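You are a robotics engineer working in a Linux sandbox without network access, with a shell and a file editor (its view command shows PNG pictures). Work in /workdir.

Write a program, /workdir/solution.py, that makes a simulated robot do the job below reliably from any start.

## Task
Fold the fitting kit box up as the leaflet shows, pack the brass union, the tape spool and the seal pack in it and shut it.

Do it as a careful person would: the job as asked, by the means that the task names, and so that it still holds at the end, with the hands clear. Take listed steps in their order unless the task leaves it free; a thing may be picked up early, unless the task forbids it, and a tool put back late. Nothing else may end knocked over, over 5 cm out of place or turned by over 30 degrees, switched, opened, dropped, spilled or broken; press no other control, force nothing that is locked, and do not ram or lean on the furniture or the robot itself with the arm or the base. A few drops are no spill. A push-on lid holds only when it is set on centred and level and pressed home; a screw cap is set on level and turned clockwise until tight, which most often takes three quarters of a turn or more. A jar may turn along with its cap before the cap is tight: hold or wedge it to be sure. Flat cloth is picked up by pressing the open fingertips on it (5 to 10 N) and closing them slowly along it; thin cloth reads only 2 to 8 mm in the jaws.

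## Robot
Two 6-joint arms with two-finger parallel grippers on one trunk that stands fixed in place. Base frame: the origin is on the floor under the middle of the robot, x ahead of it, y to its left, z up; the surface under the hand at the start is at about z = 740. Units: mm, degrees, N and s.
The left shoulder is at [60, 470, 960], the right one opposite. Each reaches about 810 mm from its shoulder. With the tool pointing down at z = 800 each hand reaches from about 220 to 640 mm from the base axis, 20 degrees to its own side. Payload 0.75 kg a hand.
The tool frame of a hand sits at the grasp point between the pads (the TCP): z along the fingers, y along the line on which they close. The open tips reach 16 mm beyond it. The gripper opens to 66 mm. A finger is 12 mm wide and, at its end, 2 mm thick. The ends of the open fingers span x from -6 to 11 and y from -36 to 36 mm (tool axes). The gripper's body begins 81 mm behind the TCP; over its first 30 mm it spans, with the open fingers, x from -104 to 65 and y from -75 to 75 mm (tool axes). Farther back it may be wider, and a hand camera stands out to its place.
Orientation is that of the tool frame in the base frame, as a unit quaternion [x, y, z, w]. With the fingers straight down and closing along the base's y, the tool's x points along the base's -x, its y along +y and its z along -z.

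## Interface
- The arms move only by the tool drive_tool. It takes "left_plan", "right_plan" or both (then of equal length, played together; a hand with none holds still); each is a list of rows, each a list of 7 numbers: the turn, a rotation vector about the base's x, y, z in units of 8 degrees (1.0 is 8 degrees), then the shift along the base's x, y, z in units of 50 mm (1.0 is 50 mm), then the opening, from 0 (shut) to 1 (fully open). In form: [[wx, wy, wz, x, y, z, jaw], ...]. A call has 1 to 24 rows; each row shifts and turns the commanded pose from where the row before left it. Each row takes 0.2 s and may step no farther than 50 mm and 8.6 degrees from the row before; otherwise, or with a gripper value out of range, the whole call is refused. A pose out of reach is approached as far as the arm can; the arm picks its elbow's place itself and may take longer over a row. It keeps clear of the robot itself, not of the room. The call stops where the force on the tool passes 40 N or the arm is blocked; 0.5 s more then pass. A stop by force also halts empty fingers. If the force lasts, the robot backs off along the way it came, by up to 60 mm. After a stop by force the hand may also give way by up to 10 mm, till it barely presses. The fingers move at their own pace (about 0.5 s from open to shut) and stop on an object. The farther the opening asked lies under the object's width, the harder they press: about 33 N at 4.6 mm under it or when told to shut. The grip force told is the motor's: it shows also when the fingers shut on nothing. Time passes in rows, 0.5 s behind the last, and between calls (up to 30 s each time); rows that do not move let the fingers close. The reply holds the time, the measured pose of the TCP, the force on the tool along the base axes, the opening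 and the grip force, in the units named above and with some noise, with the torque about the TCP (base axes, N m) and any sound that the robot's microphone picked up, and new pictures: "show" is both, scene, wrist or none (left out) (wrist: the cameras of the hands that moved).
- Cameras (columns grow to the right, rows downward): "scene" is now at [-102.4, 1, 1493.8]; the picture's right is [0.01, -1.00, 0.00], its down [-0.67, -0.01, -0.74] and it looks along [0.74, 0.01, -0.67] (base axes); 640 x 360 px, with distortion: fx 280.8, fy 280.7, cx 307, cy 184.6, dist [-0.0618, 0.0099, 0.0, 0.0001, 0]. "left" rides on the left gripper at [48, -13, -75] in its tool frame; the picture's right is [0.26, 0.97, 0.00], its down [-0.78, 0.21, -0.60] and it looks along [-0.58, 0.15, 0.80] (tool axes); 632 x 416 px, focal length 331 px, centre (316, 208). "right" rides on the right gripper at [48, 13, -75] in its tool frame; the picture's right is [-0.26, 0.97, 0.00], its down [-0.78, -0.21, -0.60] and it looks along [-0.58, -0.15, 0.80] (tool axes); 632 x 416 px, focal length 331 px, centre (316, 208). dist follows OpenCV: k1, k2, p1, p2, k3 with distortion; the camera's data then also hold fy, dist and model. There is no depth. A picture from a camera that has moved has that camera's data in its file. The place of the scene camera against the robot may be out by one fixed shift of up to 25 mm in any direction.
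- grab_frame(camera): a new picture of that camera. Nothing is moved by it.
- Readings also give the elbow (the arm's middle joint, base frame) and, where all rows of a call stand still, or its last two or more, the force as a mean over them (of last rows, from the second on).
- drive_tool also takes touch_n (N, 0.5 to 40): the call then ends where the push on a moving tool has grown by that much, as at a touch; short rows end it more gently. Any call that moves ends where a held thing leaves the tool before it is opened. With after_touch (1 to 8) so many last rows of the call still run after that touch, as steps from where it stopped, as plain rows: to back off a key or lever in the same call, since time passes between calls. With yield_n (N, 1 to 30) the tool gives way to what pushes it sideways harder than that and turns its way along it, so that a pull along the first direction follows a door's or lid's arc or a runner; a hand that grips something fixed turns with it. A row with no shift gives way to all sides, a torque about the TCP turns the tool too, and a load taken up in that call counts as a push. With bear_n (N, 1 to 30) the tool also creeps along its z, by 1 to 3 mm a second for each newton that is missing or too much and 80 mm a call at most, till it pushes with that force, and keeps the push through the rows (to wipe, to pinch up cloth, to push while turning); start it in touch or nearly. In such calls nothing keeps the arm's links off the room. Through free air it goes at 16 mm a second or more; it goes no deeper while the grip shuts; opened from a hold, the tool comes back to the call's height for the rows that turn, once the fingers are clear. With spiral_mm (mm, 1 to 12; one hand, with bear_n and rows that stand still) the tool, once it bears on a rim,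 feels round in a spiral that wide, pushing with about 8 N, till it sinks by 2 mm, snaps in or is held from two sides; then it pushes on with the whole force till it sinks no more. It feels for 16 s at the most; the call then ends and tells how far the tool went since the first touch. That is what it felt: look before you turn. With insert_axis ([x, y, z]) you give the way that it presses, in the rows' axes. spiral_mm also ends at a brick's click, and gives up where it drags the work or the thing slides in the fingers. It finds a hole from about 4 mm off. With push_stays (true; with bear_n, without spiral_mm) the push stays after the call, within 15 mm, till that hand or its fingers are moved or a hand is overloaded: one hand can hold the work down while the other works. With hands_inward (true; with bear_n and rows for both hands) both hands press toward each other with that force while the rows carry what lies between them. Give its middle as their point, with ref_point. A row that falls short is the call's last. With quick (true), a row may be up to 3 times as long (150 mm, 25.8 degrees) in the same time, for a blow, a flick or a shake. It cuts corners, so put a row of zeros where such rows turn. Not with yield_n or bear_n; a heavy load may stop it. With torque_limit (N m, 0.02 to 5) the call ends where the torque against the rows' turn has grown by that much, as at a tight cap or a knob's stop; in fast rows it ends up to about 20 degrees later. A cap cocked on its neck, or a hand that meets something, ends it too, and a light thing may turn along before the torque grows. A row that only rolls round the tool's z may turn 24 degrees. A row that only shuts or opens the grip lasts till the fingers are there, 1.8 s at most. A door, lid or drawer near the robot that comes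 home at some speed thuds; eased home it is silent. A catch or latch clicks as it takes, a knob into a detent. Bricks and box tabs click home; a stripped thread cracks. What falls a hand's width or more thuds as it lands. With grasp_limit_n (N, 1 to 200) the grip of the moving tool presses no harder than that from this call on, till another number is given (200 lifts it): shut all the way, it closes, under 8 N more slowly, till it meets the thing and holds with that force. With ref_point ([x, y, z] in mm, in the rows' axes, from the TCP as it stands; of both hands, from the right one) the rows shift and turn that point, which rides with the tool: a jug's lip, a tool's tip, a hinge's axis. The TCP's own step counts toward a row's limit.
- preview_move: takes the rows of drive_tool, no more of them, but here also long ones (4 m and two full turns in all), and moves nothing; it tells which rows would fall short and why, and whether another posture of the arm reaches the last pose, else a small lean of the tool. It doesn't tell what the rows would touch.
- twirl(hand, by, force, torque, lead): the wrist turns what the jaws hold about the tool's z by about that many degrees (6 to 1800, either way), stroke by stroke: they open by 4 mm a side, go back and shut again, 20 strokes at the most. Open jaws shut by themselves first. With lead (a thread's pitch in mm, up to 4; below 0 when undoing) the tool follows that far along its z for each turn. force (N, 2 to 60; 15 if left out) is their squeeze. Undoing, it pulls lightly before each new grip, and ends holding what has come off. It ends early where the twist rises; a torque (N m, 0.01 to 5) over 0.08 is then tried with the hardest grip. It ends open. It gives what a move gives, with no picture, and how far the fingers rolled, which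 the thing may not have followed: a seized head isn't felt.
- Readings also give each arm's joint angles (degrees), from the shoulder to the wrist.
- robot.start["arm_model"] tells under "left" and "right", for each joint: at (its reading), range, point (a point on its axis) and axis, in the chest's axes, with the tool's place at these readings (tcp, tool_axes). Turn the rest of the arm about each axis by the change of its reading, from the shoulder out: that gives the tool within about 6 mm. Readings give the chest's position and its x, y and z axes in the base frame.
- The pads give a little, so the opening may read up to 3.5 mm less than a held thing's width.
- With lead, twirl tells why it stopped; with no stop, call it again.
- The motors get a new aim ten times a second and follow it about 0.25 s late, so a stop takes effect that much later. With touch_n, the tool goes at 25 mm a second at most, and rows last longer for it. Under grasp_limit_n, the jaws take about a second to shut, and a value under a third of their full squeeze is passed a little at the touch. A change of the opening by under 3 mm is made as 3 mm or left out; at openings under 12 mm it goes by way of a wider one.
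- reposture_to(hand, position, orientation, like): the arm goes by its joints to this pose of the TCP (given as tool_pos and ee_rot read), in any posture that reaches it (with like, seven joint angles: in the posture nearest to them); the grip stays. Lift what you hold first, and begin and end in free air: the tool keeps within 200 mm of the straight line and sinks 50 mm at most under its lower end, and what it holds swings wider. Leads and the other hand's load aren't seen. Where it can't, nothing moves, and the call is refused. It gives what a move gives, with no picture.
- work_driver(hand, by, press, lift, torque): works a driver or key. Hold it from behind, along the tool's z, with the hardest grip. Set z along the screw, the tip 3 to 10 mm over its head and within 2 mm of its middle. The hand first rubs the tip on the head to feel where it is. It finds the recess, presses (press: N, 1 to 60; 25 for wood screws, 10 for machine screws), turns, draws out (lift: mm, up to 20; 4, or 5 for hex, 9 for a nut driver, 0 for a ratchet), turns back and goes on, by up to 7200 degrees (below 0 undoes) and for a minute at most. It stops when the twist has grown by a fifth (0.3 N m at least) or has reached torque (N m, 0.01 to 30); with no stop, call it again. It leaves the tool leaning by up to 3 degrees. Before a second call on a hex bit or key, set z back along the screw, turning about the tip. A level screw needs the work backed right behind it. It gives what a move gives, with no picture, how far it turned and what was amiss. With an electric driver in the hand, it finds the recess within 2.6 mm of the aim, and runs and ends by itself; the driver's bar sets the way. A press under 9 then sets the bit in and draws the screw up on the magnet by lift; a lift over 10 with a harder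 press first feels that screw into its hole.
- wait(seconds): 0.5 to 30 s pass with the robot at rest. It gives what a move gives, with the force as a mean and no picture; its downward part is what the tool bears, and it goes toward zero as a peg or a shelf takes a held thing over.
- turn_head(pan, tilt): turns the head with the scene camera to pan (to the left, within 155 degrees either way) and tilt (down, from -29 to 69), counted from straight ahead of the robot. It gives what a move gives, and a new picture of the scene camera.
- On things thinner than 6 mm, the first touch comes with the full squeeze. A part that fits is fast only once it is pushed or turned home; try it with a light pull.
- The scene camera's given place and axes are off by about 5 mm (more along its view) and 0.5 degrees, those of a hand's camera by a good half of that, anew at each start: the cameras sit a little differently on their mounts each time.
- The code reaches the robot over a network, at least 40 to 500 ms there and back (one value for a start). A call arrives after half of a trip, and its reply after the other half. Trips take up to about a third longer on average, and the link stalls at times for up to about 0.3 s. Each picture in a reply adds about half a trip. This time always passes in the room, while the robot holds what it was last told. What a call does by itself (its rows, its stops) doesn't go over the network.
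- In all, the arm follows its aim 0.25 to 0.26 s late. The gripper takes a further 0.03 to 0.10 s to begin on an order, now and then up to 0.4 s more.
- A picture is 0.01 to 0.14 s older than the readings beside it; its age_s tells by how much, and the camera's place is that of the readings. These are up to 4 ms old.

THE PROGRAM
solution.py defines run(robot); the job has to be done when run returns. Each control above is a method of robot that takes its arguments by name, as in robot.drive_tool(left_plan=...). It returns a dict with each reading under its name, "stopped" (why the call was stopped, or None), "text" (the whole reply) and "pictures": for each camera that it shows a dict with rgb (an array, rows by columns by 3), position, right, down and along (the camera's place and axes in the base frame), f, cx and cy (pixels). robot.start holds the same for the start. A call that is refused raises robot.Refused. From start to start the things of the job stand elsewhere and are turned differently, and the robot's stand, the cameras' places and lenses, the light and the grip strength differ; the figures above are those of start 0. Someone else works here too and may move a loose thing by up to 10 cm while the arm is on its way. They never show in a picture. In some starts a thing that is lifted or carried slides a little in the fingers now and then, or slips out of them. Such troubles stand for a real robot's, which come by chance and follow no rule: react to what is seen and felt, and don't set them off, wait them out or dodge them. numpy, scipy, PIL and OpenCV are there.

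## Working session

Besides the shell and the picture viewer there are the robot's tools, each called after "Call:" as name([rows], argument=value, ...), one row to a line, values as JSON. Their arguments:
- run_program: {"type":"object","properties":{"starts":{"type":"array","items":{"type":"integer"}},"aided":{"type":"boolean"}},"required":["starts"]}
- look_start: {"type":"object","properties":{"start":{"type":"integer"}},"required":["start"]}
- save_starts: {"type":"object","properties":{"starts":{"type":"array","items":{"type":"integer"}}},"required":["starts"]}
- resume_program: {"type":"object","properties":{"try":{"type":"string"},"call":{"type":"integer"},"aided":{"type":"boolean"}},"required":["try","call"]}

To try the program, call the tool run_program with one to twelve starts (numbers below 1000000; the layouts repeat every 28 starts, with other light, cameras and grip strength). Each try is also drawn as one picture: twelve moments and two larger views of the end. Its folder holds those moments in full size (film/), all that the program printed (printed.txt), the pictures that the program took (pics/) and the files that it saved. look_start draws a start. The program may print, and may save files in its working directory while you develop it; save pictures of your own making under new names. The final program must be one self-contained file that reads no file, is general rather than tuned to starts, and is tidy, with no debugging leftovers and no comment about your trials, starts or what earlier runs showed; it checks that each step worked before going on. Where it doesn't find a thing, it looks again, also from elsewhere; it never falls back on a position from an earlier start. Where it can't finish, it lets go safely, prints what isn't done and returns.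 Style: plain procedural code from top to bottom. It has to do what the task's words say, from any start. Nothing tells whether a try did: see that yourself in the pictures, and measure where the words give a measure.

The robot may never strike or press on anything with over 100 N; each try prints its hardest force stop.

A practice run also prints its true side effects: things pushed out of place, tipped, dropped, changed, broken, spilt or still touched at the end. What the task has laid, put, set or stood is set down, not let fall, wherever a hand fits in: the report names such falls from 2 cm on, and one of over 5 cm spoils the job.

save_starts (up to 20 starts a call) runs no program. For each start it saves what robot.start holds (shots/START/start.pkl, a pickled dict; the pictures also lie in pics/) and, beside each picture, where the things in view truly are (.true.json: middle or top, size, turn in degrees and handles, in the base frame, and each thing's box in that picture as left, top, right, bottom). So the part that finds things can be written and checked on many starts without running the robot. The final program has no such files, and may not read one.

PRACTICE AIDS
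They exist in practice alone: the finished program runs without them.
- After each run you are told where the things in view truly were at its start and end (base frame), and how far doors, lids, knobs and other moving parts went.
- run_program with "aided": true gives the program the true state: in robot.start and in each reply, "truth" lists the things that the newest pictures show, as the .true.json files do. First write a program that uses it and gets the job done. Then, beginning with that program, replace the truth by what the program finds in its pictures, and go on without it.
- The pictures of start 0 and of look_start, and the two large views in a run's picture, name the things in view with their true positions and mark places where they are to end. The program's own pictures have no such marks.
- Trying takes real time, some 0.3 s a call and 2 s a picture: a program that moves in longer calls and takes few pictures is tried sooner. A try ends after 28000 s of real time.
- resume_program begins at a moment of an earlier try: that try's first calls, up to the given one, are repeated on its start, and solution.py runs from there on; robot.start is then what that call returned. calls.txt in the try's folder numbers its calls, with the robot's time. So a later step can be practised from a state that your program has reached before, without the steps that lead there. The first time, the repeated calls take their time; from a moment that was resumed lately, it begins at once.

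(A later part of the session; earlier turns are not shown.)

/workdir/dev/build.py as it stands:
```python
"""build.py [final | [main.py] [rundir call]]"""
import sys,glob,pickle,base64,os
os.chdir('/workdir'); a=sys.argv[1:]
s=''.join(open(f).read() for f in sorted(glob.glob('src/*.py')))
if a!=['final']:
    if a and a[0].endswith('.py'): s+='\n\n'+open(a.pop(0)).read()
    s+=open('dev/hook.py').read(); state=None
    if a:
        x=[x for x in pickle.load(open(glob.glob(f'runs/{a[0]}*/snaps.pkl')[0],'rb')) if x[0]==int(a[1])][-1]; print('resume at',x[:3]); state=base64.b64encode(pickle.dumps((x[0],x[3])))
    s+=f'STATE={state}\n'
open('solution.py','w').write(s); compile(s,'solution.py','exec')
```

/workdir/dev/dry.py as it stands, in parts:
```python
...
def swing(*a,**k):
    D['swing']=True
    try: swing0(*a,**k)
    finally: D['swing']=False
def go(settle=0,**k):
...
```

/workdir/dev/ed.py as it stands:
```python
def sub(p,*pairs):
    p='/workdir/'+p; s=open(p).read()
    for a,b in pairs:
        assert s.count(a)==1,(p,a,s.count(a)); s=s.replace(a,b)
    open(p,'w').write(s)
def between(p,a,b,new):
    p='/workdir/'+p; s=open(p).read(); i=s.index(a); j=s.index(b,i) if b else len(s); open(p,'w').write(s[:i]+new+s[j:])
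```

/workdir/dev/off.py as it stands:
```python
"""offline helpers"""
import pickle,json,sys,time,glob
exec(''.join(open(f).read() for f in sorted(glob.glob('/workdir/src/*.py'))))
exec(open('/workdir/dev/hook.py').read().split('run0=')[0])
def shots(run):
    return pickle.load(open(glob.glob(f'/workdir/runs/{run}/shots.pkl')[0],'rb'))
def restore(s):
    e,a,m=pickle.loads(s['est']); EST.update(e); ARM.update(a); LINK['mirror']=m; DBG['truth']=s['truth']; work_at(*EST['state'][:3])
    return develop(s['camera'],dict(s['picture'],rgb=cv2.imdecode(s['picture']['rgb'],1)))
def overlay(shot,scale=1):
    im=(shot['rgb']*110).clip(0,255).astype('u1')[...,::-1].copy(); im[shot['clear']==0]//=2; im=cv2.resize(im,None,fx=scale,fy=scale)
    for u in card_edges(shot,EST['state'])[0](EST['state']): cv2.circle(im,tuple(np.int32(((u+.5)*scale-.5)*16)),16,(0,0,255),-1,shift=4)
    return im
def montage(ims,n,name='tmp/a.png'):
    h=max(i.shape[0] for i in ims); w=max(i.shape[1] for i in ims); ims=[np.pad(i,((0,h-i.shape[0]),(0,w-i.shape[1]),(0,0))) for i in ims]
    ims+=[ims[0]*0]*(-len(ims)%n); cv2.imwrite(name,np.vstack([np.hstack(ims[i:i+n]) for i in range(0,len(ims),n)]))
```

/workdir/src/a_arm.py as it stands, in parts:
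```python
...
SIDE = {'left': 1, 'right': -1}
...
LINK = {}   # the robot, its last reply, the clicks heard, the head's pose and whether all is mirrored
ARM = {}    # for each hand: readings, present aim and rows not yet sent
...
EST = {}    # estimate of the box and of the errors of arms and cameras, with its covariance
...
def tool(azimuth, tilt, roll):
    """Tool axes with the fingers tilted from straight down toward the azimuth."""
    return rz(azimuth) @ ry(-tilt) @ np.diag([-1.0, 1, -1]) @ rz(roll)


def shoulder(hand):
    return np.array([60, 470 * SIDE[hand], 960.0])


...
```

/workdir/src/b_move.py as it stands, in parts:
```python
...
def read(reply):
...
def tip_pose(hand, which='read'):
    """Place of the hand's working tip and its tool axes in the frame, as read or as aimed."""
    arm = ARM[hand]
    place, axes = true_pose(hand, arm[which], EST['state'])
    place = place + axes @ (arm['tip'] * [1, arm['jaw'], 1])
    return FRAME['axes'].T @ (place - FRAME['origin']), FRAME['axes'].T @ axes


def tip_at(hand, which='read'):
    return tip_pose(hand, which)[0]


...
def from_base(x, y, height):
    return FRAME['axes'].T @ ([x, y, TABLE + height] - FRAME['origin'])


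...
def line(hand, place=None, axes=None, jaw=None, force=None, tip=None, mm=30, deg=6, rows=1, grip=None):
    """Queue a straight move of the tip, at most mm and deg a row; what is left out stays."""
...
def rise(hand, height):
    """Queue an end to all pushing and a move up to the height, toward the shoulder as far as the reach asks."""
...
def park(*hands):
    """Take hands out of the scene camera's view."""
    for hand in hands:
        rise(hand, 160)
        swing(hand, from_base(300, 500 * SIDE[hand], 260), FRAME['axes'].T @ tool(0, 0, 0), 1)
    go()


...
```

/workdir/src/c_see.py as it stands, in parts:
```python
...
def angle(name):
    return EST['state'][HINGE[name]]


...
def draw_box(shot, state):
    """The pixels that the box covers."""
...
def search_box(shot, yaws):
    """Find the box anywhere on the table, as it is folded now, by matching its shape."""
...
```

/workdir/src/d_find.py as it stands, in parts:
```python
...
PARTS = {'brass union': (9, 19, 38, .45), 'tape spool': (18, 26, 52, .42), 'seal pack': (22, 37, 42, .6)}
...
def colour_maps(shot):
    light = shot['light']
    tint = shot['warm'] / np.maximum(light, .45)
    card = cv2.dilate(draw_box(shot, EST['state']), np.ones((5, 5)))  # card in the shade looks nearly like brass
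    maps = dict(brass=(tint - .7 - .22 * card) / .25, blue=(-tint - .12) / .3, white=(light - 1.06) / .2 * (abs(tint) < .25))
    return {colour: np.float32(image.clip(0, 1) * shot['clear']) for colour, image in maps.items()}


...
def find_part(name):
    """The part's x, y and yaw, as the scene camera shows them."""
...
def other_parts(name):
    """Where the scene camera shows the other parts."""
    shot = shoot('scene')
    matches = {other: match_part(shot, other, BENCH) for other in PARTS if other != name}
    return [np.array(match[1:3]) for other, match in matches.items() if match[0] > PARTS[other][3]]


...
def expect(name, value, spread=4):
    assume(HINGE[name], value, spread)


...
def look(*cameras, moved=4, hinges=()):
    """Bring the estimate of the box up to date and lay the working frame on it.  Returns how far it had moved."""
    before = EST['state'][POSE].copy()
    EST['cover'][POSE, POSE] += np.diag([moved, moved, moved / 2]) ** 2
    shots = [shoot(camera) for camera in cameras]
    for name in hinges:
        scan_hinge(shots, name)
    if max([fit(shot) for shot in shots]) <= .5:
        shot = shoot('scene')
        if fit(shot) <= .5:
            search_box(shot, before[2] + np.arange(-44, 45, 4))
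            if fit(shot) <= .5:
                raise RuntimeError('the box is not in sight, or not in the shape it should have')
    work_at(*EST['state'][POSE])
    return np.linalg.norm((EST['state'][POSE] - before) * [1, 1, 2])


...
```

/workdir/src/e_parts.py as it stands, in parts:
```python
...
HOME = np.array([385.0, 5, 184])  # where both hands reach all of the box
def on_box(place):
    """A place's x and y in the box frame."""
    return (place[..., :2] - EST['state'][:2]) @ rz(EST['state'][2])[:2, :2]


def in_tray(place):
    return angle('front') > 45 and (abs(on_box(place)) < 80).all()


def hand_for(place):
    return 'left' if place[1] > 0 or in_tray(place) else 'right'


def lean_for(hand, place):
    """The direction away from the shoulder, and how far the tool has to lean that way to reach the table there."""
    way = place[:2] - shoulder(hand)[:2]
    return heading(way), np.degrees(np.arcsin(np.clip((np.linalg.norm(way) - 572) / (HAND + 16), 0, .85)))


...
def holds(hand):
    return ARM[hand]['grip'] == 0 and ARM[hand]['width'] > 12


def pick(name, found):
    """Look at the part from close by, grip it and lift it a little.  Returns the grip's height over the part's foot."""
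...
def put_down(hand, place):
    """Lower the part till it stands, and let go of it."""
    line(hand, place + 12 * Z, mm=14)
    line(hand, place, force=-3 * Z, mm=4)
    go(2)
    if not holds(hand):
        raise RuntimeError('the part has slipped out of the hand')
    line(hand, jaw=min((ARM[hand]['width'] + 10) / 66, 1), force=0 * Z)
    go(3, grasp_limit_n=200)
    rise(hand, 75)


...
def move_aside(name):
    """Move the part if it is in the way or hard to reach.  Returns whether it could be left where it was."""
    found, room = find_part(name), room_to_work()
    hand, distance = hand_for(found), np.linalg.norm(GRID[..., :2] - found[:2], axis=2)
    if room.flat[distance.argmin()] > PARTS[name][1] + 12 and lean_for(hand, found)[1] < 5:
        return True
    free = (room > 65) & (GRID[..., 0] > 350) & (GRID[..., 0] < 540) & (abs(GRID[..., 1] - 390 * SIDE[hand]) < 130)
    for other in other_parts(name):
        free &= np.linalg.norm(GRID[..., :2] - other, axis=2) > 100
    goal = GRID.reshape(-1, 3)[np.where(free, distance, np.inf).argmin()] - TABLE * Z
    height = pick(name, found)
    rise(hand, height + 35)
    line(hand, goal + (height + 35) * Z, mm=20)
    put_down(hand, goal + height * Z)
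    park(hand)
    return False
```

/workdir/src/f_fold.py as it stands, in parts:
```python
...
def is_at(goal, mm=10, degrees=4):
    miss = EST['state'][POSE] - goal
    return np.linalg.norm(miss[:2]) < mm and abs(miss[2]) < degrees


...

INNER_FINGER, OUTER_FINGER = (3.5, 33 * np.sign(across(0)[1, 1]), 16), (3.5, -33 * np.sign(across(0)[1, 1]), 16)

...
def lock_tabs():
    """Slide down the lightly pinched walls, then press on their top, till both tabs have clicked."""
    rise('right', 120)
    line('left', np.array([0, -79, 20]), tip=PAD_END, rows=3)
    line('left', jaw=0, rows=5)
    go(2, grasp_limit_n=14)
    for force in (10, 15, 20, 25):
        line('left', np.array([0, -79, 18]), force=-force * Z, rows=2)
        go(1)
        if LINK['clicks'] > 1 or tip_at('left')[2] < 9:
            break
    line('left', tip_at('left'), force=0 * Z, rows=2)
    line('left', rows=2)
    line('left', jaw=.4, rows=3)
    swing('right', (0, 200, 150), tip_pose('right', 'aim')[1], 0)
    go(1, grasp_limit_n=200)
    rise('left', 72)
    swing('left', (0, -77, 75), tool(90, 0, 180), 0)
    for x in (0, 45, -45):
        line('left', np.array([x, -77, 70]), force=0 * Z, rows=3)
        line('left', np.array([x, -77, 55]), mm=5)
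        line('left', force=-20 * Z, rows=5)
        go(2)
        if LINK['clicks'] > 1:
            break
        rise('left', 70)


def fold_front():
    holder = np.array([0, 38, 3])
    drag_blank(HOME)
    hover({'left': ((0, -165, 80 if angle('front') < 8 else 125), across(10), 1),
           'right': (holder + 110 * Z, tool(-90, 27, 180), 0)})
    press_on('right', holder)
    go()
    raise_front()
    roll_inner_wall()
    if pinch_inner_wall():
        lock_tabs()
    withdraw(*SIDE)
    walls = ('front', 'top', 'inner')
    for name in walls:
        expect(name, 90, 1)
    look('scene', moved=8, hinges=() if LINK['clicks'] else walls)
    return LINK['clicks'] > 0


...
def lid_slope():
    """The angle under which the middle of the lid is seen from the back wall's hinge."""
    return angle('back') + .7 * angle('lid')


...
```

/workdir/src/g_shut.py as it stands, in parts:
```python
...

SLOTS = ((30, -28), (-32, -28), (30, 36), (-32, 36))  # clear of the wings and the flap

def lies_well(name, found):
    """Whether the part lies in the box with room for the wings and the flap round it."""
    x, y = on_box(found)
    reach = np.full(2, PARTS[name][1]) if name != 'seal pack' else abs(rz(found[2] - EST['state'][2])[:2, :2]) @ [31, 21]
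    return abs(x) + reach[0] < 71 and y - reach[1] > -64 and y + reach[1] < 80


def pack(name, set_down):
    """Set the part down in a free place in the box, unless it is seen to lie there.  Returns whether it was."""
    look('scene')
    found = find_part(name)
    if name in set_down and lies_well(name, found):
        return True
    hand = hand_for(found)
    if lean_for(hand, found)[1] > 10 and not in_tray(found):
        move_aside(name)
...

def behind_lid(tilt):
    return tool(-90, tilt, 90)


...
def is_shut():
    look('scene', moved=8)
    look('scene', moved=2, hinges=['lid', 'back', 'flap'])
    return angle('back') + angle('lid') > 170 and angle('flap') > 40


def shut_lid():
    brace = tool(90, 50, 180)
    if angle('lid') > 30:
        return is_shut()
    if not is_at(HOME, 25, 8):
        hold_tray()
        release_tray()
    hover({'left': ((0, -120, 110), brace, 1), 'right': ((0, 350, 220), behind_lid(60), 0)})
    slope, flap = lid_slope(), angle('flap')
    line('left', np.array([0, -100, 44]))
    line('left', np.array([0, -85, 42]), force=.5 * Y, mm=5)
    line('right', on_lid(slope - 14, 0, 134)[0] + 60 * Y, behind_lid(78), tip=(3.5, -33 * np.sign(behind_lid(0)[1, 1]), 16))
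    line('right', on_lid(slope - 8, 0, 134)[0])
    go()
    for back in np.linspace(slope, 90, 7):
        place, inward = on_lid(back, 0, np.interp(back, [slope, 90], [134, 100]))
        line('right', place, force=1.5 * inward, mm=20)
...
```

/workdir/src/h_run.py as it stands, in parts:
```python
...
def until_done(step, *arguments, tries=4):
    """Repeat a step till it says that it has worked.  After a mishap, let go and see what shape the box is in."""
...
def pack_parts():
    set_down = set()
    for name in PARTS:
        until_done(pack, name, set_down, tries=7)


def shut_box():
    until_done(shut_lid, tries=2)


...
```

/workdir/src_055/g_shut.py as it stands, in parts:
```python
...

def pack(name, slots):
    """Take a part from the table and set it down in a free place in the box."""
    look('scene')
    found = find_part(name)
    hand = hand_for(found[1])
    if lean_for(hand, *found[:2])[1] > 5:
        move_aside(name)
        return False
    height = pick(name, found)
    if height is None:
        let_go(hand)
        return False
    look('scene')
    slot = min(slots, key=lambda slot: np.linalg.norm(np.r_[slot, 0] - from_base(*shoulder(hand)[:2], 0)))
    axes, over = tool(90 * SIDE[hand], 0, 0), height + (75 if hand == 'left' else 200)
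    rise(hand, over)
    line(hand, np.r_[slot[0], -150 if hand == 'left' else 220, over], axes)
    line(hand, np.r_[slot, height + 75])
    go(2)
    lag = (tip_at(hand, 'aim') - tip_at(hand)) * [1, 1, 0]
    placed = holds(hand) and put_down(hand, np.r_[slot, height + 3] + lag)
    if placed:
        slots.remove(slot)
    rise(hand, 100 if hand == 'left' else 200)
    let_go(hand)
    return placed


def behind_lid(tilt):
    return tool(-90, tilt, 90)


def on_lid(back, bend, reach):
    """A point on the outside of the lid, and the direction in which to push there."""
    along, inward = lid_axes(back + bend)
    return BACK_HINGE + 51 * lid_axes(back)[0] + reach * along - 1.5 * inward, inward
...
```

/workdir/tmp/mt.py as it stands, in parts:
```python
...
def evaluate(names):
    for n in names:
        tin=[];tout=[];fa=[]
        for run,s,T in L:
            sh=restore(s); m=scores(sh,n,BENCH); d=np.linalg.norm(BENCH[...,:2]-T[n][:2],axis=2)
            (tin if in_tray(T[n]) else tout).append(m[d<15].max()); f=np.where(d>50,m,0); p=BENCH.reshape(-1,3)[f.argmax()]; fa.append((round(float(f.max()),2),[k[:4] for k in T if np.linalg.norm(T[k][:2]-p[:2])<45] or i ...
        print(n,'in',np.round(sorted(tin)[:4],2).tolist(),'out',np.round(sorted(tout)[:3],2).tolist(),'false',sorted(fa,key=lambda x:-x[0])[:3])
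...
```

```bash
cd /workdir; cat > tmp/mt5.py <<'E'
exec(open('tmp/mt.py').read().split('def p0')[0])
pattern=part_pattern
for lo,w,a0 in ((.2,.1,.3),(.22,.1,.3),(.22,.1,.35)):
    def colour_maps(shot):
        red,green,blue=np.moveaxis(shot['rgb'],2,0)/np.maximum(shot['light'],.45)
        return dict(brass=np.float32(((green-blue-.55*np.maximum(red-green,a0)-lo)/w).clip(0,1)*shot['clear']))
    print(lo,w,a0); evaluate(['brass union'])
E
python3 tmp/mt5.py
```

```text
0.2 0.1 0.3
brass union in [0.0, 0.0, 0.92, 0.92] out [0.7, 0.7, 0.72] false [(0.31, '400 -240'), (0.29, '319 -21'), (0.28, '397 -243')]
0.22 0.1 0.3
brass union in [0.0, 0.0, 0.9, 0.9] out [0.68, 0.68, 0.71] false [(0.23, '679 165'), (0.2, '682 156'), (0.19, '592 216')]
0.22 0.1 0.35
brass union in [0.0, 0.0, 0.89, 0.89] out [0.65, 0.65, 0.68] false [(0.23, '679 165'), (0.19, '685 168'), (0.18, '592 216')]
```

```bash
cd /workdir; cat dev/ed.py; cat > tmp/e.py <<'E'
exec(open('dev/ed.py').read())
sub('src/d_find.py',('''    light = shot['light']
    tint = shot['warm'] / np.maximum(light, .45)
    card = cv2.dilate(draw_box(shot, EST['state']), np.ones((5, 5)))  # card in the shade looks nearly like brass
    maps = dict(brass=(tint - .7 - .22 * card) / .25, blue=(-tint - .12) / .3, white=(light - 1.06) / .2 * (abs(tint) < .25))
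''','''    red, green, blue = np.moveaxis(shot['rgb'], 2, 0) / np.maximum(shot['light'], .45)
    yellow = green - blue - .55 * np.maximum(red - green, .3)  # tells brass from card in the shade
    maps = dict(brass=(yellow - .22) / .1, blue=(blue - red - .12) / .3,
                white=(shot['light'] - 1.06) / .2 * (abs(red - blue) < .25))
'''),
("search_box(shot, before[2] + np.arange(-44, 45, 4))","search_box(shot, before[2] + np.arange(-92, 93, 4))"))
sub('src/e_parts.py',('''    """Lower the part till it stands, and let go of it."""
    line(hand, place + 12 * Z, mm=14)
    line(hand, place, force=-3 * Z, mm=4)
    go(2)
    if not holds(hand):
        raise RuntimeError('the part has slipped out of the hand')
    line(hand, jaw=min((ARM[hand]['width'] + 10) / 66, 1), force=0 * Z)
    go(3, grasp_limit_n=200)
    rise(hand, 75)
''','''    """Lower the part till it stands, and let go of it unless something else is under it.  Returns whether it did."""
    line(hand, place + 12 * Z, mm=14)
    line(hand, place, force=-3 * Z, mm=4)
    go(2)
    if not holds(hand):
        raise RuntimeError('the part has slipped out of the hand')
    down = tip_at(hand)[2] < place[2] + 6
    if down:
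        line(hand, jaw=min((ARM[hand]['width'] + 10) / 66, 1), force=0 * Z)
        go(3, grasp_limit_n=200)
    rise(hand, place[2] + 72)
    return down
'''),
('''    put_down(hand, goal + height * Z)
    park(hand)
''','''    for step in (0, 70, -70):
        line(hand, np.r_[goal[0] + step, goal[1], tip_at(hand, 'aim')[2]], mm=20)
        if put_down(hand, goal + [step, 0, height]):
            break
    park(hand)
'''),
('''    line(hand, goal + (height + 35) * Z, mm=20)
''',''))
between('src/g_shut.py','def pack(','def behind_lid','''def pack(name, slots):
    """Set the part down in a free slot of the box, unless it is seen to lie there.  Returns whether it was."""
    look('scene')
    found = find_part(name)
    if name in slots and lies_well(name, found):
        return True
    hand = hand_for(found)
    if lean_for(hand, found)[1] > 10 and not in_tray(found):
        move_aside(name)
        return False
    others = [on_box(other) for other in other_parts(name)] + [slots[other] for other in slots if other != name]
    near = from_base(*shoulder(hand))[:2]
    ranked = sorted(SLOTS, key=lambda slot: np.linalg.norm(slot - near) / 100
                    - min([52] + [np.linalg.norm(slot - other) for other in others]))
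    height = pick(name, found)
    look('scene')
    axes, over = tool(90 * SIDE[hand], 0, 0), height + (75 if hand == 'left' else 200)
    rise(hand, over)
    if not in_tray(found):
        line(hand, np.r_[ranked[0][0], -150 if hand == 'left' else 220, over], axes)
    for slot in ranked:
        for _ in range(2):
            line(hand, np.r_[slot, height + 75], axes)
            go(2)
            if look('scene') < 10:
                break
        if put_down(hand, np.r_[slot, height + 3] + (tip_at(hand, 'aim') - tip_at(hand)) * [1, 1, 0]):
            slots[name] = slot
            rise(hand, 100 if hand == 'left' else 200)
            park(hand)
            return False
    raise RuntimeError(f'there is no room for the {name}')


''')
sub('src/g_shut.py',("SLOTS = ((30, -28), (-32, -28), (30, 36), (-32, 36))","SLOTS = np.array([(30, -28), (-32, -28), (30, 36), (-32, 36)])"),
('''    if angle('lid') > 30:
        return is_shut()
    if not is_at(HOME, 25, 8):
''','''    if angle('lid') > 30 and is_shut():
        return True
    if angle('lid') < 30 and not is_at(HOME, 25, 8):
'''),
("slope, flap = lid_slope(), angle('flap')","slope, flap = min(lid_slope(), 50), min(angle('flap'), 70)"))
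sub('src/h_run.py',('''    set_down = set()
    for name in PARTS:
        until_done(pack, name, set_down, tries=7)''','''    slots = {}
    for name in [*PARTS, *PARTS]:
        until_done(pack, name, slots, tries=7)'''),("until_done(shut_lid, tries=2)","until_done(shut_lid, tries=3)"))
sub('src/f_fold.py',('''    for force in (10, 15, 20, 25):
        line('left', np.array([0, -79, 18]), force=-force * Z, rows=2)
        go(1)
        if LINK['clicks'] > 1 or tip_at('left')[2] < 9:
            break
    line('left', tip_at('left'), force=0 * Z, rows=2)
    line('left', rows=2)
    line('left', jaw=.4, rows=3)
    swing('right', (0, 200, 150), tip_pose('right', 'aim')[1], 0)
    go(1, grasp_limit_n=200)
    rise('left', 72)
    swing('left', (0, -77, 75), tool(90, 0, 180), 0)
''','''    for force in (10, 15, 20, 25, 25, 25):
        line('left', np.array([0, -79, min(tip_at('left')[2] + 3, 18)]), force=-force * Z, rows=2)
        go(1)
        if LINK['clicks'] > 1 or tip_at('left')[2] < 7:
            break
    line('left', np.array([0, -80, tip_at('left')[2] + 2]), force=0 * Z, rows=2)
    line('left', rows=2)
    line('left', jaw=.6, rows=3)
    swing('right', (0, 200, 150), tip_pose('right', 'aim')[1], 0)
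    go(1, grasp_limit_n=200)
    rise('left', 85)
    go(1)
    for name in FRONT_WALLS:
        expect(name, 90, 1)
    look('scene', moved=8)
    swing('left', (0, -77, 80), tool(90, 0, 180), 0)
'''),
('''    walls = ('front', 'top', 'inner')
    for name in walls:
        expect(name, 90, 1)
    look('scene', moved=8, hinges=() if LINK['clicks'] else walls)''','''    for name in FRONT_WALLS:
        expect(name, 90, 1)
    look('scene', moved=8, hinges=() if LINK['clicks'] else FRONT_WALLS)'''),
('''INNER_FINGER, OUTER''','''FRONT_WALLS = ('front', 'top', 'inner')
INNER_FINGER, OUTER'''))
E
python3 tmp/e.py; cat dev/dry.py tmp/d1.py; python3 dev/dry.py "exec(open('tmp/d1.py').read()); whole_job(HOME)" | tail -20
```

```text
def sub(p,*pairs):
    p='/workdir/'+p; s=open(p).read()
    for a,b in pairs:
        assert s.count(a)==1,(p,a,s.count(a)); s=s.replace(a,b)
    open(p,'w').write(s)
def between(p,a,b,new):
    p='/workdir/'+p; s=open(p).read(); i=s.index(a); j=s.index(b,i) if b else len(s); open(p,'w').write(s[:i]+new+s[j:])
"""dry run on an ideal robot: reach, clearance.  dry.py 'python code'"""
exec(open('/workdir/dev/off.py').read())
from scipy.spatial import cKDTree
def boxpts(x,y,z,s=7):
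    g=[np.linspace(a,b,max(2,int(abs(b-a)/s)+1)) for a,b in (x,y,z)]; P=np.stack(np.meshgrid(*g,indexing='ij'),-1); m=np.zeros(P.shape[:3],bool)
    m[[0,-1]]=m[:,[0,-1]]=m[:,:,[0,-1]]=True; return P[m]
import functools
@functools.lru_cache(None)
def handpts(side,jaw):
    P=[boxpts((-17,28),(-75,75),(-105,-78)),boxpts((42,68),(-15*side-13,-15*side+13),(-98,-72)),boxpts((-38,16),(-18,18),(-145,-105)),boxpts((-106,-36),(-27,27),(-150,-95)),boxpts((-30,30),(-35,35),(-225,-145))]
    for z in np.arange(16,-78,-5.):
        x=[np.interp(-z,[-16,50,78],v) for v in ([-1.5,-19,-17],[8.5,33,28])]; y=[np.interp(-z,[-16,50,78],v) for v in ([0,3,3],[1.5,23,23])]
        F=boxpts(x,y,(z,z),5)+[0,33*jaw,0]; P+=[F,F*[1,-1,1]]
    return np.vstack(P)
def panelpts():
    P=[]
    for (_,_,_,o),A,t in zip(PANELS.values(),*panel_frames(EST['state'])):
        o=np.float32(o); g=np.mgrid[o[:,0].min():o[:,0].max()+1:6,o[:,1].min():o[:,1].max()+1:6].reshape(2,-1).T
        g=np.array([p for p in g if cv2.pointPolygonTest(o,tuple(map(float,p)),True)>-.5]); P.append(np.c_[g,np.full(len(g),1.5)]@A.T+t)
    return np.vstack(P)
D=dict(hist={'left':[],'right':[]},cur={},swing=False,low=[],rows=0,fast=False,width=2,reach={},quiet=False)
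add_row0,swing0=add_row,swing
def add_row(h,q,jaw,f,g=None): add_row0(h,q,jaw,f,g); D['hist'][h].append((q,jaw,D['swing']))
def swing(*a,**k):
    D['swing']=True
    try: swing0(*a,**k)
    finally: D['swing']=False
def go(settle=0,**k):
    who=caller(); hist,cur=D['hist'],D['cur']; best=low=plat=box=q4=999; reach=0; q1=-99; n=max(map(len,hist.values())); D['rows']+=n+settle+3; far=0
    for h in ARM: cur.setdefault(h,(ARM[h]['aim'],1,0))
    tree=None
    for i in range(n):
        P={}
        for h in ARM:
            mv=i<len(hist[h])
            if mv: cur[h]=hist[h][i]
            q,j,sw=cur[h]; p,M,J,_=chain(h,q); reach=max(reach,np.linalg.norm(J[4]-J[0])); q1=max(q1,q[1]); q4=min(q4,abs(q[4]))
            if D['fast']: continue
            H=handpts(SIDE[h],round(j,1)); P[h]=H@M.T+p; low=min(low,P[h][H[:,2]<-40,2].min()-740); D['low'].append(P[h][P[h][:,2]<772][::7])
            plat=min(plat,np.linalg.norm(np.maximum(P[h][:,[0,2]]-[180,835],0),axis=1).min()); far=max(far,(P[h][:,0]-(P[h][:,2]-740)*.25).max())
            if sw and mv: tree=tree or cKDTree(panelpts()); box=min(box,tree.query(P[h],distance_upper_bound=40)[0].min())
            P[h]=np.vstack([P[h]]+[J[4]+(J[2]-J[4])*t+d for t in np.linspace(0,1,15) for d in np.vstack([np.eye(3),-np.eye(3)])*28])
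        if P: best=min(best,cKDTree(P['left']).query(P['right'],distance_upper_bound=60)[0].min())
    for h in hist: hist[h].clear(); a=ARM[h]; a.update(read=a['aim'],rows=[],width=66*a['jaw'] if a['jaw']>.05 else D['width'])
    w=[f'{k} {v:.0f}' for k,v,bad in (('hands',best,best<25),('low',low,low<10),('platform',plat,plat<15),('reach',reach,reach>592),('q1',q1,q1>66),('q4',q4,q4<12),('box',box,box<15),('far',far,far>560)) if bad]
    if w and not D['quiet']: print('  ',who,*w)
    return 'heard: click, click'
def wait(t): D['rows']+=5*t
def look(*a,**k): work_at(*EST['state'][POSE]); return 0
def begin(pose,**ang):
    st=pickle.load(open('/workdir/shots/13/start.pkl','rb')); start_estimate(); connect(None,st,False); note_mounts(st); D['cur'].clear(); EST['state'][:3]=pose
    for h in SIDE: D['hist'][h].clear()
    q=D['quiet']; D['quiet']=True; park(*SIDE); look(); withdraw(*SIDE); D['quiet']=q
def folded(stage):
    for n in HINGE:
        k=n if isinstance(n,str) else n[0]; order=dict(side=1,ear=2,front=3,top=3,inner=3,back=4,wing=5,flap=6,lid=9)[k]
        expect(n,dict(back=38,flap=62,wing=94).get(k,90) if order<=stage else 0)
def step(f,*a):
    r=D['rows']; print(f.__name__,a); x=f(*a); print(f'   -> {x} {(D["rows"]-r)/5:.0f}s')
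if __name__=='__main__': exec(sys.argv[1])
def whole_job(pose):
    globals()['drag_blank']=lambda p:None
    begin(pose); step(fold_side,('side',1),pose); step(fold_side,('side',-1),pose)
    for e in (-1,1):
      for m in (1,-1): step(fold_ear,('ear',m,e))
    D['width']=8; LINK['clicks']=1; step(fold_front); step(raise_back)
    for m in (1,-1): step(fold_wing,('wing',m)); step(crease_wing,('wing',m))
    step(fold_flap); release_tray(); step(shut_lid); let_go()
   pinch_inner_wall:1155 hands 17
   pinch_inner_wall:1157 hands 18
   pinch_inner_wall:1165 hands 18
   lock_tabs:1174 hands 19
   -> True 68s
raise_back ()
   -> True 32s
fold_wing (('wing', 1),)
   -> True 21s
crease_wing (('wing', 1),)
   -> True 25s
fold_wing (('wing', -1),)
   fold_wing:1323 far 566
   -> True 25s
crease_wing (('wing', -1),)
   -> True 27s
fold_flap ()
   -> True 23s
shut_lid ()
   -> True 38s
```

```bash
cd /workdir; python3 dev/build.py; python3 -c "import ast;ast.parse(open('solution.py').read())"
```

```text
(no output)
```

Call:
run_program(starts=[11,23,0,3,4,5,10,12,15,16,17,18], aided=true)

```text
start 11: the program ran to its end; ended at 932 s after 361 calls; force stops 0; side effects: none; picture: runs/060_start11/film.png
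truly, at the start (base frame, mm): fitting kit box middle [400.0, -36.0, 741.0], turned -26.0 degrees; brass union middle [524.0, 330.0, 752.0], turned 76.0 degrees; fitting kit box inside top [401.0, -34.0, 743.0], turned -26.0 degrees; tape spool middle [330.0, 307.0, 749.0], turned -154.0 degrees; seal pack middle [425.0, -298.0, 751.0], turned 44.0 degrees; fitting kit box front wall middle [354.0, -133.0, 741.0], turned to -0.0 degrees (shut 90.0, open 0.0); fitting kit box wall top middle [341.0, -159.0, 741.0], turned to -0.0 degrees (shut 90.0, open 0.0); fitting kit box inner wall middle [329.0, -184.0, 741.0], turned to 0.0 degrees (shut 90.0, open 0.0); fitting kit box left front ear middle [257.0, -87.0, 741.0], turned to -0.0 degrees (shut 90.0, open 0.0); fitting kit box left side middle [303.0, 10.0, 741.0], turned to -0.0 degrees (shut 90.0, open 0.0); fitting kit box left lid wing middle [405.0, 198.0, 741.0], turned to 0.0 degrees (shut 90.0, open 0.0); fitting kit box right front ear middle [450.0, -179.0, 741.0], turned to -0.0 degrees (shut 90.0, open 0.0); fitting kit box lid flap middle [533.0, 241.0, 741.0], turned to 0.0 degrees (shut 90.0, open 0.0); fitting kit box right side middle [497.0, -82.0, 741.0], turned to -0.0 degrees (shut 90.0, open 0.0); fitting kit box lid middle [490.0, 153.0, 741.0], turned to 0.0 degrees (shut 90.0, open 0.0); fitting kit box back wall middle [446.0, 61.0, 741.0], turned to -0.0 degrees (shut 90.0, open 0.0)
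truly, at the end (base frame, mm): fitting kit box middle [386.0, -12.0, 741.0], turned -2.0 degrees; tape spool middle [417.0, 21.0, 752.0], turned 117.0 degrees; fitting kit box wall top middle [383.0, -90.0, 793.0], turned to 88.7 degrees (shut 90.0, open 0.0); fitting kit box front wall middle [383.0, -94.0, 767.0], turned to 89.4 degrees (shut 90.0, open 0.0); fitting kit box inner wall middle [383.0, -86.0, 767.0], turned to 90.5 degrees (shut 90.0, open 0.0); fitting kit box back wall middle [389.0, 71.0, 767.0], turned to 87.7 degrees (shut 90.0, open 0.0); fitting kit box lid middle [386.0, -5.0, 789.0], turned to 94.7 degrees (shut 90.0, open 0.0); fitting kit box left side middle [305.0, -9.0, 767.0], turned to 89.7 degrees (shut 90.0, open 0.0); fitting kit box right side middle [468.0, -15.0, 767.0], turned to 89.7 degrees (shut 90.0, open 0.0)
truly, parts that move: fitting kit box front wall turns from 90 (shut) to 0 (open) degrees: -0 at the start, -0.1 to 90.5 on the way, 89.4 at the end; fitting kit box wall top turns from 90 (shut) to 0 (open) degrees: -0 at the start, -0 to 96.3 on the way, 88.7 at the end; fitting kit box inner wall turns from 90 (shut) to 0 (open) degrees: 0 at the start, -0.1 to 111 on the way, 90.5 at the end; fitting kit box left front ear turns from 90 (shut) to 0 (open) degrees: -0 at the start, -45.2 to 153.7 on the way, 89.6 at the end; fitting kit box left side turns from 90 (shut) to 0 (open) degrees: -0 at the start, -0 to 151 on the way, 89.7 at the end; fitting kit box left lid wing turns from 90 (shut) to 0 (open) degrees: 0 at the start, 0 to 162.9 on the way, 96.1 at the end; fitting kit box right front ear turns from 90 (shut) to 0 (open) degrees: -0 at the start, -35.1 to 153.4 on the way, 89.6 at the end; fitting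 kit box lid flap turns from 90 (shut) to 0 (open) degrees: 0 at the start, -15.4 to 133.1 on the way, 85 at the end
The box is folded, packed and shut.

start 23: the program ran to its end; ended at 760 s after 332 calls; force stops 0; side effects: none; picture: runs/060_start23/film.png
truly, at the start (base frame, mm): fitting kit box middle [440.0, 42.0, 741.0], turned -156.0 degrees; brass union middle [359.0, 323.0, 752.0], turned -166.0 degrees; fitting kit box inside top [441.0, 41.0, 743.0], turned -156.0 degrees; tape spool middle [517.0, 305.0, 749.0], turned -76.0 degrees; seal pack middle [341.0, -443.0, 751.0], turned 48.0 degrees; fitting kit box inner wall middle [373.0, 192.0, 741.0], turned to -0.0 degrees (shut 90.0, open 0.0); fitting kit box wall top middle [384.0, 166.0, 741.0], turned to -0.0 degrees (shut 90.0, open 0.0); fitting kit box front wall middle [396.0, 140.0, 741.0], turned to -0.0 degrees (shut 90.0, open 0.0); fitting kit box right side middle [342.0, -2.0, 741.0], turned to -0.0 degrees (shut 90.0, open 0.0); fitting kit box right front ear middle [298.0, 97.0, 741.0], turned to -0.0 degrees (shut 90.0, open 0.0); fitting kit box right back ear middle [386.0, -99.0, 741.0], turned to 0.0 degrees (shut 90.0, open 0.0); fitting kit box left front ear middle [494.0, 184.0, 741.0], turned to -0.0 degrees (shut 90.0, open 0.0); fitting kit box right lid wing middle [438.0, -191.0, 741.0], turned to 0.0 degrees (shut 90.0, open 0.0); fitting kit box back wall middle [484.0, -56.0, 741.0], turned to -0.0 degrees (shut 90.0, open 0.0); fitting kit box left side middle [538.0, 86.0, 741.0], turned to -0.0 degrees (shut 90.0, open 0.0); fitting kit box lid middle [525.0, -149.0, 741.0], turned to 0.0 degrees (shut 90.0, open 0.0)
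truly, at the end (base frame, mm): fitting kit box middle [389.0, 18.0, 741.0], turned -179.0 degrees; brass union middle [358.0, 50.0, 755.0], turned 117.0 degrees; fitting kit box inside top [389.0, 16.0, 743.0], turned -179.0 degrees; tape spool middle [418.0, 50.0, 752.0], turned -145.0 degrees; seal pack middle [359.0, -18.0, 754.0], turned 90.0 degrees; fitting kit box wall top middle [387.0, 96.0, 793.0], turned to 88.4 degrees (shut 90.0, open 0.0); fitting kit box front wall middle [387.0, 100.0, 767.0], turned to 89.4 degrees (shut 90.0, open 0.0); fitting kit box inner wall middle [387.0, 93.0, 768.0], turned to 90.8 degrees (shut 90.0, open 0.0); fitting kit box back wall middle [391.0, -65.0, 767.0], turned to 87.7 degrees (shut 90.0, open 0.0); fitting kit box lid middle [389.0, 11.0, 789.0], turned to 94.8 degrees (shut 90.0, open 0.0); fitting kit box right side middle [307.0, 16.0, 767.0], turned to 89.7 degrees (shut 90.0, open 0.0); fitting kit box left side middle [470.0, 20.0, 767.0], turned to 89.7 degrees (shut 90.0, open 0.0)
truly, parts that move: fitting kit box inner wall turns from 90 (shut) to 0 (open) degrees: -0 at the start, -0.2 to 110 on the way, 90.8 at the end; fitting kit box wall top turns from 90 (shut) to 0 (open) degrees: -0 at the start, -0 to 97.1 on the way, 88.4 at the end; fitting kit box front wall turns from 90 (shut) to 0 (open) degrees: -0 at the start, -0.1 to 90.5 on the way, 89.4 at the end; fitting kit box right side turns from 90 (shut) to 0 (open) degrees: -0 at the start, -0 to 149.1 on the way, 89.7 at the end; fitting kit box right front ear turns from 90 (shut) to 0 (open) degrees: -0 at the start, -37.7 to 154 on the way, 89.6 at the end; fitting kit box right back ear turns from 90 (shut) to 0 (open) degrees: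 0 at the start, -37.7 to 153.5 on the way, 89.5 at the end; fitting kit box left front ear turns from 90 (shut) to 0 (open) degrees: -0 at the start, -65.3 to 153.5 on the way, 89.8 at the end; fitting kit box right lid wing turns from 90 (shut) to 0 (open) degrees: 0 at the start, 0 to 156.5 on the way, 91.3 at the end
The box is folded, packed and shut.

start 0: the program ran to its end; ended at 947 s after 357 calls; force stops 1, the hardest at 44 N; side effects: none; picture: runs/060_start0/film.png
truly, at the start (base frame, mm): fitting kit box middle [427.0, 121.0, 741.0], turned -162.0 degrees; brass union middle [558.0, 373.0, 752.0], turned -15.0 degrees; fitting kit box inside top [428.0, 120.0, 743.0], turned -162.0 degrees; tape spool middle [355.0, 453.0, 749.0], turned 117.0 degrees; seal pack middle [548.0, -279.0, 751.0], turned -93.0 degrees; fitting kit box inner wall middle [377.0, 278.0, 741.0], turned to -0.0 degrees (shut 90.0, open 0.0); fitting kit box wall top middle [386.0, 251.0, 741.0], turned to -0.0 degrees (shut 90.0, open 0.0); fitting kit box front wall middle [395.0, 223.0, 741.0], turned to -0.0 degrees (shut 90.0, open 0.0); fitting kit box right front ear middle [293.0, 191.0, 741.0], turned to -0.0 degrees (shut 90.0, open 0.0); fitting kit box left front ear middle [497.0, 256.0, 741.0], turned to -0.0 degrees (shut 90.0, open 0.0); fitting kit box right back ear middle [358.0, -13.0, 741.0], turned to 0.0 degrees (shut 90.0, open 0.0); fitting kit box right side middle [325.0, 89.0, 741.0], turned to -0.0 degrees (shut 90.0, open 0.0); fitting kit box right lid wing middle [400.0, -111.0, 741.0], turned to 0.0 degrees (shut 90.0, open 0.0); fitting kit box left side middle [529.0, 154.0, 741.0], turned to -0.0 degrees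 (shut 90.0, open 0.0); fitting kit box back wall middle [460.0, 19.0, 741.0], turned to -0.0 degrees (shut 90.0, open 0.0); fitting kit box lid middle [491.0, -78.0, 741.0], turned to 0.0 degrees (shut 90.0, open 0.0)
truly, at the end (base frame, mm): fitting kit box middle [383.0, 13.0, 741.0], turned -178.0 degrees; brass union middle [352.0, 42.0, 755.0], turned -93.0 degrees; fitting kit box inside top [383.0, 12.0, 743.0], turned -178.0 degrees; tape spool middle [414.0, 43.0, 752.0], turned 17.0 degrees; seal pack middle [353.0, -25.0, 754.0], turned -89.0 degrees; fitting kit box wall top middle [381.0, 92.0, 793.0], turned to 88.9 degrees (shut 90.0, open 0.0); fitting kit box front wall middle [381.0, 95.0, 767.0], turned to 89.4 degrees (shut 90.0, open 0.0); fitting kit box inner wall middle [381.0, 88.0, 767.0], turned to 90.3 degrees (shut 90.0, open 0.0); fitting kit box back wall middle [385.0, -69.0, 767.0], turned to 87.6 degrees (shut 90.0, open 0.0); fitting kit box lid middle [383.0, 6.0, 791.0], turned to 93.6 degrees (shut 90.0, open 0.0); fitting kit box right side middle [302.0, 11.0, 767.0], turned to 89.9 degrees (shut 90.0, open 0.0); fitting kit box right lid wing middle [309.0, 7.0, 771.0], turned to 96.7 degrees (shut 90.0, open 0.0); fitting kit box left side middle [465.0, 15.0, 767.0], turned to 89.7 degrees (shut 90.0, open 0.0)
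truly, parts that move: fitting kit box inner wall turns from 90 (shut) to 0 (open) degrees: -0 at the start, -0 to 110.7 on the way, 90.3 at the end; fitting kit box wall top turns from 90 (shut) to 0 (open) degrees: -0 at the start, -0 to 96.6 on the way, 88.9 at the end; fitting kit box front wall turns from 90 (shut) to 0 (open) degrees: -0 at the start, -0.1 to 90.5 on the way, 89.4 at the end; fitting kit box right front ear turns from 90 (shut) to 0 (open) degrees: -0 at the start, -48 to 153.8 on the way, 89.6 at the end; fitting kit box left front ear turns from 90 (shut) to 0 (open) degrees: -0 at the start, -53.1 to 152.3 on the way, 89.6 at the end; fitting kit box right back ear turns from 90 (shut) to 0 (open) degrees: 0 at the start, -48 to 153.7 on the way, 89.5 at the end; fitting kit box right side turns from 90 (shut) to 0 (open) degrees: -0 at the start, -0 to 151.8 on the way, 89.9 at the end; fitting kit box right lid wing turns from 90 (shut) to 0 (open) degrees: 0 at the start, 0 to 163 on the way, 96.7 at the end
The box is folded, packed and shut.

start 3: the program ran to its end; ended at 778 s after 327 calls; force stops 0; side effects: none; picture: runs/060_start3/film.png
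truly, at the start (base frame, mm): fitting kit box middle [397.0, 87.0, 741.0], turned 158.0 degrees; brass union middle [585.0, 289.0, 752.0], turned -131.0 degrees; fitting kit box inside top [396.0, 85.0, 743.0], turned 158.0 degrees; tape spool middle [526.0, 367.0, 749.0], turned 108.0 degrees; seal pack middle [453.0, -349.0, 751.0], turned -64.0 degrees; fitting kit box inner wall middle [460.0, 239.0, 741.0], turned to -0.0 degrees (shut 90.0, open 0.0); fitting kit box wall top middle [449.0, 213.0, 741.0], turned to -0.0 degrees (shut 90.0, open 0.0); fitting kit box front wall middle [438.0, 186.0, 741.0], turned to -0.0 degrees (shut 90.0, open 0.0); fitting kit box right front ear middle [339.0, 227.0, 741.0], turned to -0.0 degrees (shut 90.0, open 0.0); fitting kit box right lid wing middle [227.0, -73.0, 741.0], turned to 0.0 degrees (shut 90.0, open 0.0); fitting kit box lid middle [317.0, -107.0, 741.0], turned to -0.0 degrees (shut 90.0, open 0.0); fitting kit box left front ear middle [537.0, 145.0, 741.0], turned to -0.0 degrees (shut 90.0, open 0.0); fitting kit box right side middle [298.0, 127.0, 741.0], turned to -0.0 degrees (shut 90.0, open 0.0); fitting kit box back wall middle [356.0, -13.0, 741.0], turned to -0.0 degrees (shut 90.0, open 0.0); fitting kit box right back ear middle [257.0, 29.0, 741.0], turned to 0.0 degrees (shut 90.0, open 0.0); fitting kit box lid flap middle [280.0, -197.0, 741.0], turned to 0.0 degrees (shut 90.0, open 0.0)
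truly, at the end (base frame, mm): fitting kit box middle [388.0, 12.0, 741.0], turned -180.0 degrees; brass union middle [357.0, 45.0, 755.0], turned 161.0 degrees; fitting kit box inside top [388.0, 11.0, 743.0], turned -180.0 degrees; tape spool middle [417.0, 44.0, 752.0], turned 33.0 degrees; seal pack middle [359.0, -24.0, 754.0], turned 90.0 degrees; fitting kit box wall top middle [388.0, 91.0, 793.0], turned to 88.6 degrees (shut 90.0, open 0.0); fitting kit box front wall middle [388.0, 94.0, 767.0], turned to 89.4 degrees (shut 90.0, open 0.0); fitting kit box inner wall middle [388.0, 87.0, 768.0], turned to 90.6 degrees (shut 90.0, open 0.0); fitting kit box back wall middle [388.0, -70.0, 767.0], turned to 87.7 degrees (shut 90.0, open 0.0); fitting kit box lid middle [388.0, 5.0, 790.0], turned to 94.4 degrees (shut 90.0, open 0.0); fitting kit box right side middle [306.0, 12.0, 767.0], turned to 90.1 degrees (shut 90.0, open 0.0); fitting kit box left side middle [470.0, 13.0, 767.0], turned to 89.7 degrees (shut 90.0, open 0.0)
truly, parts that move: fitting kit box inner wall turns from 90 (shut) to 0 (open) degrees: -0 at the start, -0 to 110.8 on the way, 90.6 at the end; fitting kit box wall top turns from 90 (shut) to 0 (open) degrees: -0 at the start, -0 to 95.9 on the way, 88.6 at the end; fitting kit box front wall turns from 90 (shut) to 0 (open) degrees: -0 at the start, -0.1 to 90.5 on the way, 89.4 at the end; fitting kit box right front ear turns from 90 (shut) to 0 (open) degrees: -0 at the start, -50 to 153.7 on the way, 89.6 at the end; fitting kit box right lid wing turns from 90 (shut) to 0 (open) degrees: 0 at the start, 0 to 157.6 on the way, 92.5 at the end; fitting kit box lid turns from 90 (shut) to 0 (open) degrees: -0 at the start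, -2.5 to 94.4 on the way, 94.4 at the end; fitting kit box left front ear turns from 90 (shut) to 0 (open) degrees: -0 at the start, -30.6 to 153.6 on the way, 89.6 at the end; fitting kit box right side turns from 90 (shut) to 0 (open) degrees: -0 at the start, -0 to 152.3 on the way, 90.1 at the end
The box is folded, packed and shut.

start 4: the program ran to its end; ended at 852 s after 359 calls; force stops 0; side effects: none; picture: runs/060_start4/film.png
truly, at the start (base frame, mm): fitting kit box middle [398.0, 68.0, 741.0], turned -176.0 degrees; brass union middle [304.0, 326.0, 752.0], turned -125.0 degrees; fitting kit box inside top [398.0, 66.0, 743.0], turned -176.0 degrees; tape spool middle [521.0, 303.0, 749.0], turned -133.0 degrees; seal pack middle [315.0, -339.0, 751.0], turned 154.0 degrees; fitting kit box inner wall middle [387.0, 232.0, 741.0], turned to -0.0 degrees (shut 90.0, open 0.0); fitting kit box wall top middle [389.0, 204.0, 741.0], turned to -0.0 degrees (shut 90.0, open 0.0); fitting kit box front wall middle [391.0, 175.0, 741.0], turned to -0.0 degrees (shut 90.0, open 0.0); fitting kit box right back ear middle [299.0, -46.0, 741.0], turned to 0.0 degrees (shut 90.0, open 0.0); fitting kit box left front ear middle [498.0, 183.0, 741.0], turned to -0.0 degrees (shut 90.0, open 0.0); fitting kit box right lid wing middle [316.0, -151.0, 741.0], turned to 0.0 degrees (shut 90.0, open 0.0); fitting kit box right front ear middle [284.0, 168.0, 741.0], turned to -0.0 degrees (shut 90.0, open 0.0); fitting kit box right side middle [291.0, 60.0, 741.0], turned to -0.0 degrees (shut 90.0, open 0.0); fitting kit box back wall middle [406.0, -39.0, 741.0], turned to -0.0 degrees (shut 90.0, open 0.0); fitting kit box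 lid middle [413.0, -141.0, 741.0], turned to 0.0 degrees (shut 90.0, open 0.0); fitting kit box lid flap middle [419.0, -238.0, 741.0], turned to 0.0 degrees (shut 90.0, open 0.0)
truly, at the end (base frame, mm): fitting kit box middle [384.0, 14.0, 741.0], turned -177.0 degrees; brass union middle [352.0, 45.0, 755.0], turned 180.0 degrees; fitting kit box inside top [385.0, 12.0, 743.0], turned -177.0 degrees; tape spool middle [412.0, 48.0, 752.0], turned 158.0 degrees; seal pack middle [355.0, -22.0, 754.0], turned -87.0 degrees; fitting kit box wall top middle [380.0, 92.0, 793.0], turned to 88.6 degrees (shut 90.0, open 0.0); fitting kit box front wall middle [380.0, 96.0, 767.0], turned to 89.4 degrees (shut 90.0, open 0.0); fitting kit box inner wall middle [380.0, 89.0, 768.0], turned to 90.6 degrees (shut 90.0, open 0.0); fitting kit box back wall middle [389.0, -69.0, 767.0], turned to 87.7 degrees (shut 90.0, open 0.0); fitting kit box lid middle [385.0, 7.0, 789.0], turned to 94.6 degrees (shut 90.0, open 0.0); fitting kit box right side middle [303.0, 9.0, 767.0], turned to 89.7 degrees (shut 90.0, open 0.0); fitting kit box left side middle [466.0, 19.0, 767.0], turned to 89.7 degrees (shut 90.0, open 0.0); box leaflet middle [754.0, -130.0, 873.0], turned -100.0 degrees
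truly, parts that move: fitting kit box inner wall turns from 90 (shut) to 0 (open) degrees: -0 at the start, -1.6 to 109.9 on the way, 90.6 at the end; fitting kit box wall top turns from 90 (shut) to 0 (open) degrees: -0 at the start, -0 to 96.8 on the way, 88.6 at the end; fitting kit box front wall turns from 90 (shut) to 0 (open) degrees: -0 at the start, -0.1 to 90.4 on the way, 89.4 at the end; fitting kit box right back ear turns from 90 (shut) to 0 (open) degrees: 0 at the start, -40.3 to 154.2 on the way, 89.5 at the end; fitting kit box left front ear turns from 90 (shut) to 0 (open) degrees: -0 at the start, -40.8 to 153.9 on the way, 89.8 at the end; fitting kit box right lid wing turns from 90 (shut) to 0 (open) degrees: 0 at the start, 0 to 156.3 on the way, 92.6 at the end; fitting kit box right front ear turns from 90 (shut) to 0 (open) degrees: -0 at the start, -40.4 to 153.7 on the way, 89.6 at the end; fitting kit box right side turns from 90 (shut) to 0 (open) degrees: -0 at the start, -0 to 149.8 on the way, 89.7 at the end
The box is folded, packed and shut.

start 5: the program ran to its end; ended at 948 s after 346 calls; force stops 0; side effects: none; picture: runs/060_start5/film.png
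truly, at the start (base frame, mm): fitting kit box middle [487.0, 70.0, 741.0], turned 150.0 degrees; brass union middle [534.0, 309.0, 752.0], turned 15.0 degrees; fitting kit box inside top [486.0, 68.0, 743.0], turned 150.0 degrees; tape spool middle [367.0, 380.0, 749.0], turned 166.0 degrees; seal pack middle [542.0, -339.0, 751.0], turned 37.0 degrees; fitting kit box right lid wing middle [296.0, -65.0, 741.0], turned to 0.0 degrees (shut 90.0, open 0.0); fitting kit box lid middle [382.0, -111.0, 741.0], turned to 0.0 degrees (shut 90.0, open 0.0); fitting kit box back wall middle [433.0, -23.0, 741.0], turned to -0.0 degrees (shut 90.0, open 0.0); fitting kit box right back ear middle [341.0, 31.0, 741.0], turned to 0.0 degrees (shut 90.0, open 0.0); fitting kit box right side middle [394.0, 124.0, 741.0], turned to -0.0 degrees (shut 90.0, open 0.0); fitting kit box lid flap middle [333.0, -195.0, 741.0], turned to 0.0 degrees (shut 90.0, open 0.0); fitting kit box right front ear middle [448.0, 216.0, 741.0], turned to -0.0 degrees (shut 90.0, open 0.0); fitting kit box left lid wing middle [464.0, -163.0, 741.0], turned to 0.0 degrees (shut 90.0, open 0.0); fitting kit box left back ear middle [526.0, -76.0, 741.0], turned to 0.0 degrees (shut 90.0, open 0.0); fitting kit box front wall middle [541.0, 162.0, 741.0], turned to -0.0 degrees (shut 90.0, open 0.0); fitting kit box wall top middle [555.0, 187.0, 741.0], turned to -0.0 degrees (shut 90.0, open 0.0)
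truly, at the end (base frame, mm): fitting kit box middle [391.0, 17.0, 741.0], turned -179.0 degrees; brass union middle [359.0, 46.0, 755.0], turned -54.0 degrees; fitting kit box inside top [391.0, 15.0, 743.0], turned -179.0 degrees; tape spool middle [420.0, 48.0, 752.0], turned 86.0 degrees; seal pack middle [362.0, -21.0, 754.0], turned 91.0 degrees; fitting kit box wall top middle [389.0, 95.0, 793.0], turned to 89.1 degrees (shut 90.0, open 0.0); fitting kit box front wall middle [389.0, 99.0, 767.0], turned to 89.4 degrees (shut 90.0, open 0.0); fitting kit box inner wall middle [389.0, 92.0, 767.0], turned to 90.1 degrees (shut 90.0, open 0.0); fitting kit box back wall middle [393.0, -66.0, 767.0], turned to 87.7 degrees (shut 90.0, open 0.0); fitting kit box lid middle [391.0, 10.0, 789.0], turned to 94.7 degrees (shut 90.0, open 0.0); fitting kit box right side middle [309.0, 15.0, 767.0], turned to 89.7 degrees (shut 90.0, open 0.0); fitting kit box left side middle [472.0, 19.0, 767.0], turned to 89.7 degrees (shut 90.0, open 0.0)
truly, parts that move: fitting kit box right lid wing turns from 90 (shut) to 0 (open) degrees: 0 at the start, 0 to 161.7 on the way, 95.3 at the end; fitting kit box lid turns from 90 (shut) to 0 (open) degrees: 0 at the start, -2.5 to 94.7 on the way, 94.7 at the end; fitting kit box back wall turns from 90 (shut) to 0 (open) degrees: -0 at the start, -2.6 to 90.5 on the way, 87.7 at the end; fitting kit box right back ear turns from 90 (shut) to 0 (open) degrees: 0 at the start, -43.9 to 153.2 on the way, 89.5 at the end; fitting kit box right side turns from 90 (shut) to 0 (open) degrees: -0 at the start, -0 to 150.7 on the way, 89.7 at the end; fitting kit box lid flap turns from 90 (shut) to 0 (open) degrees: 0 at the start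, -13.3 to 127.7 on the way, 85.1 at the end; fitting kit box right front ear turns from 90 (shut) to 0 (open) degrees: -0 at the start, -44 to 153.8 on the way, 89.6 at the end; fitting kit box left lid wing turns from 90 (shut) to 0 (open) degrees: 0 at the start, 0 to 156.6 on the way, 91.9 at the end
The box is folded, packed and shut.

start 10: the program ran to its end; ended at 938 s after 356 calls; force stops 0; side effects: none; picture: runs/060_start10/film.png
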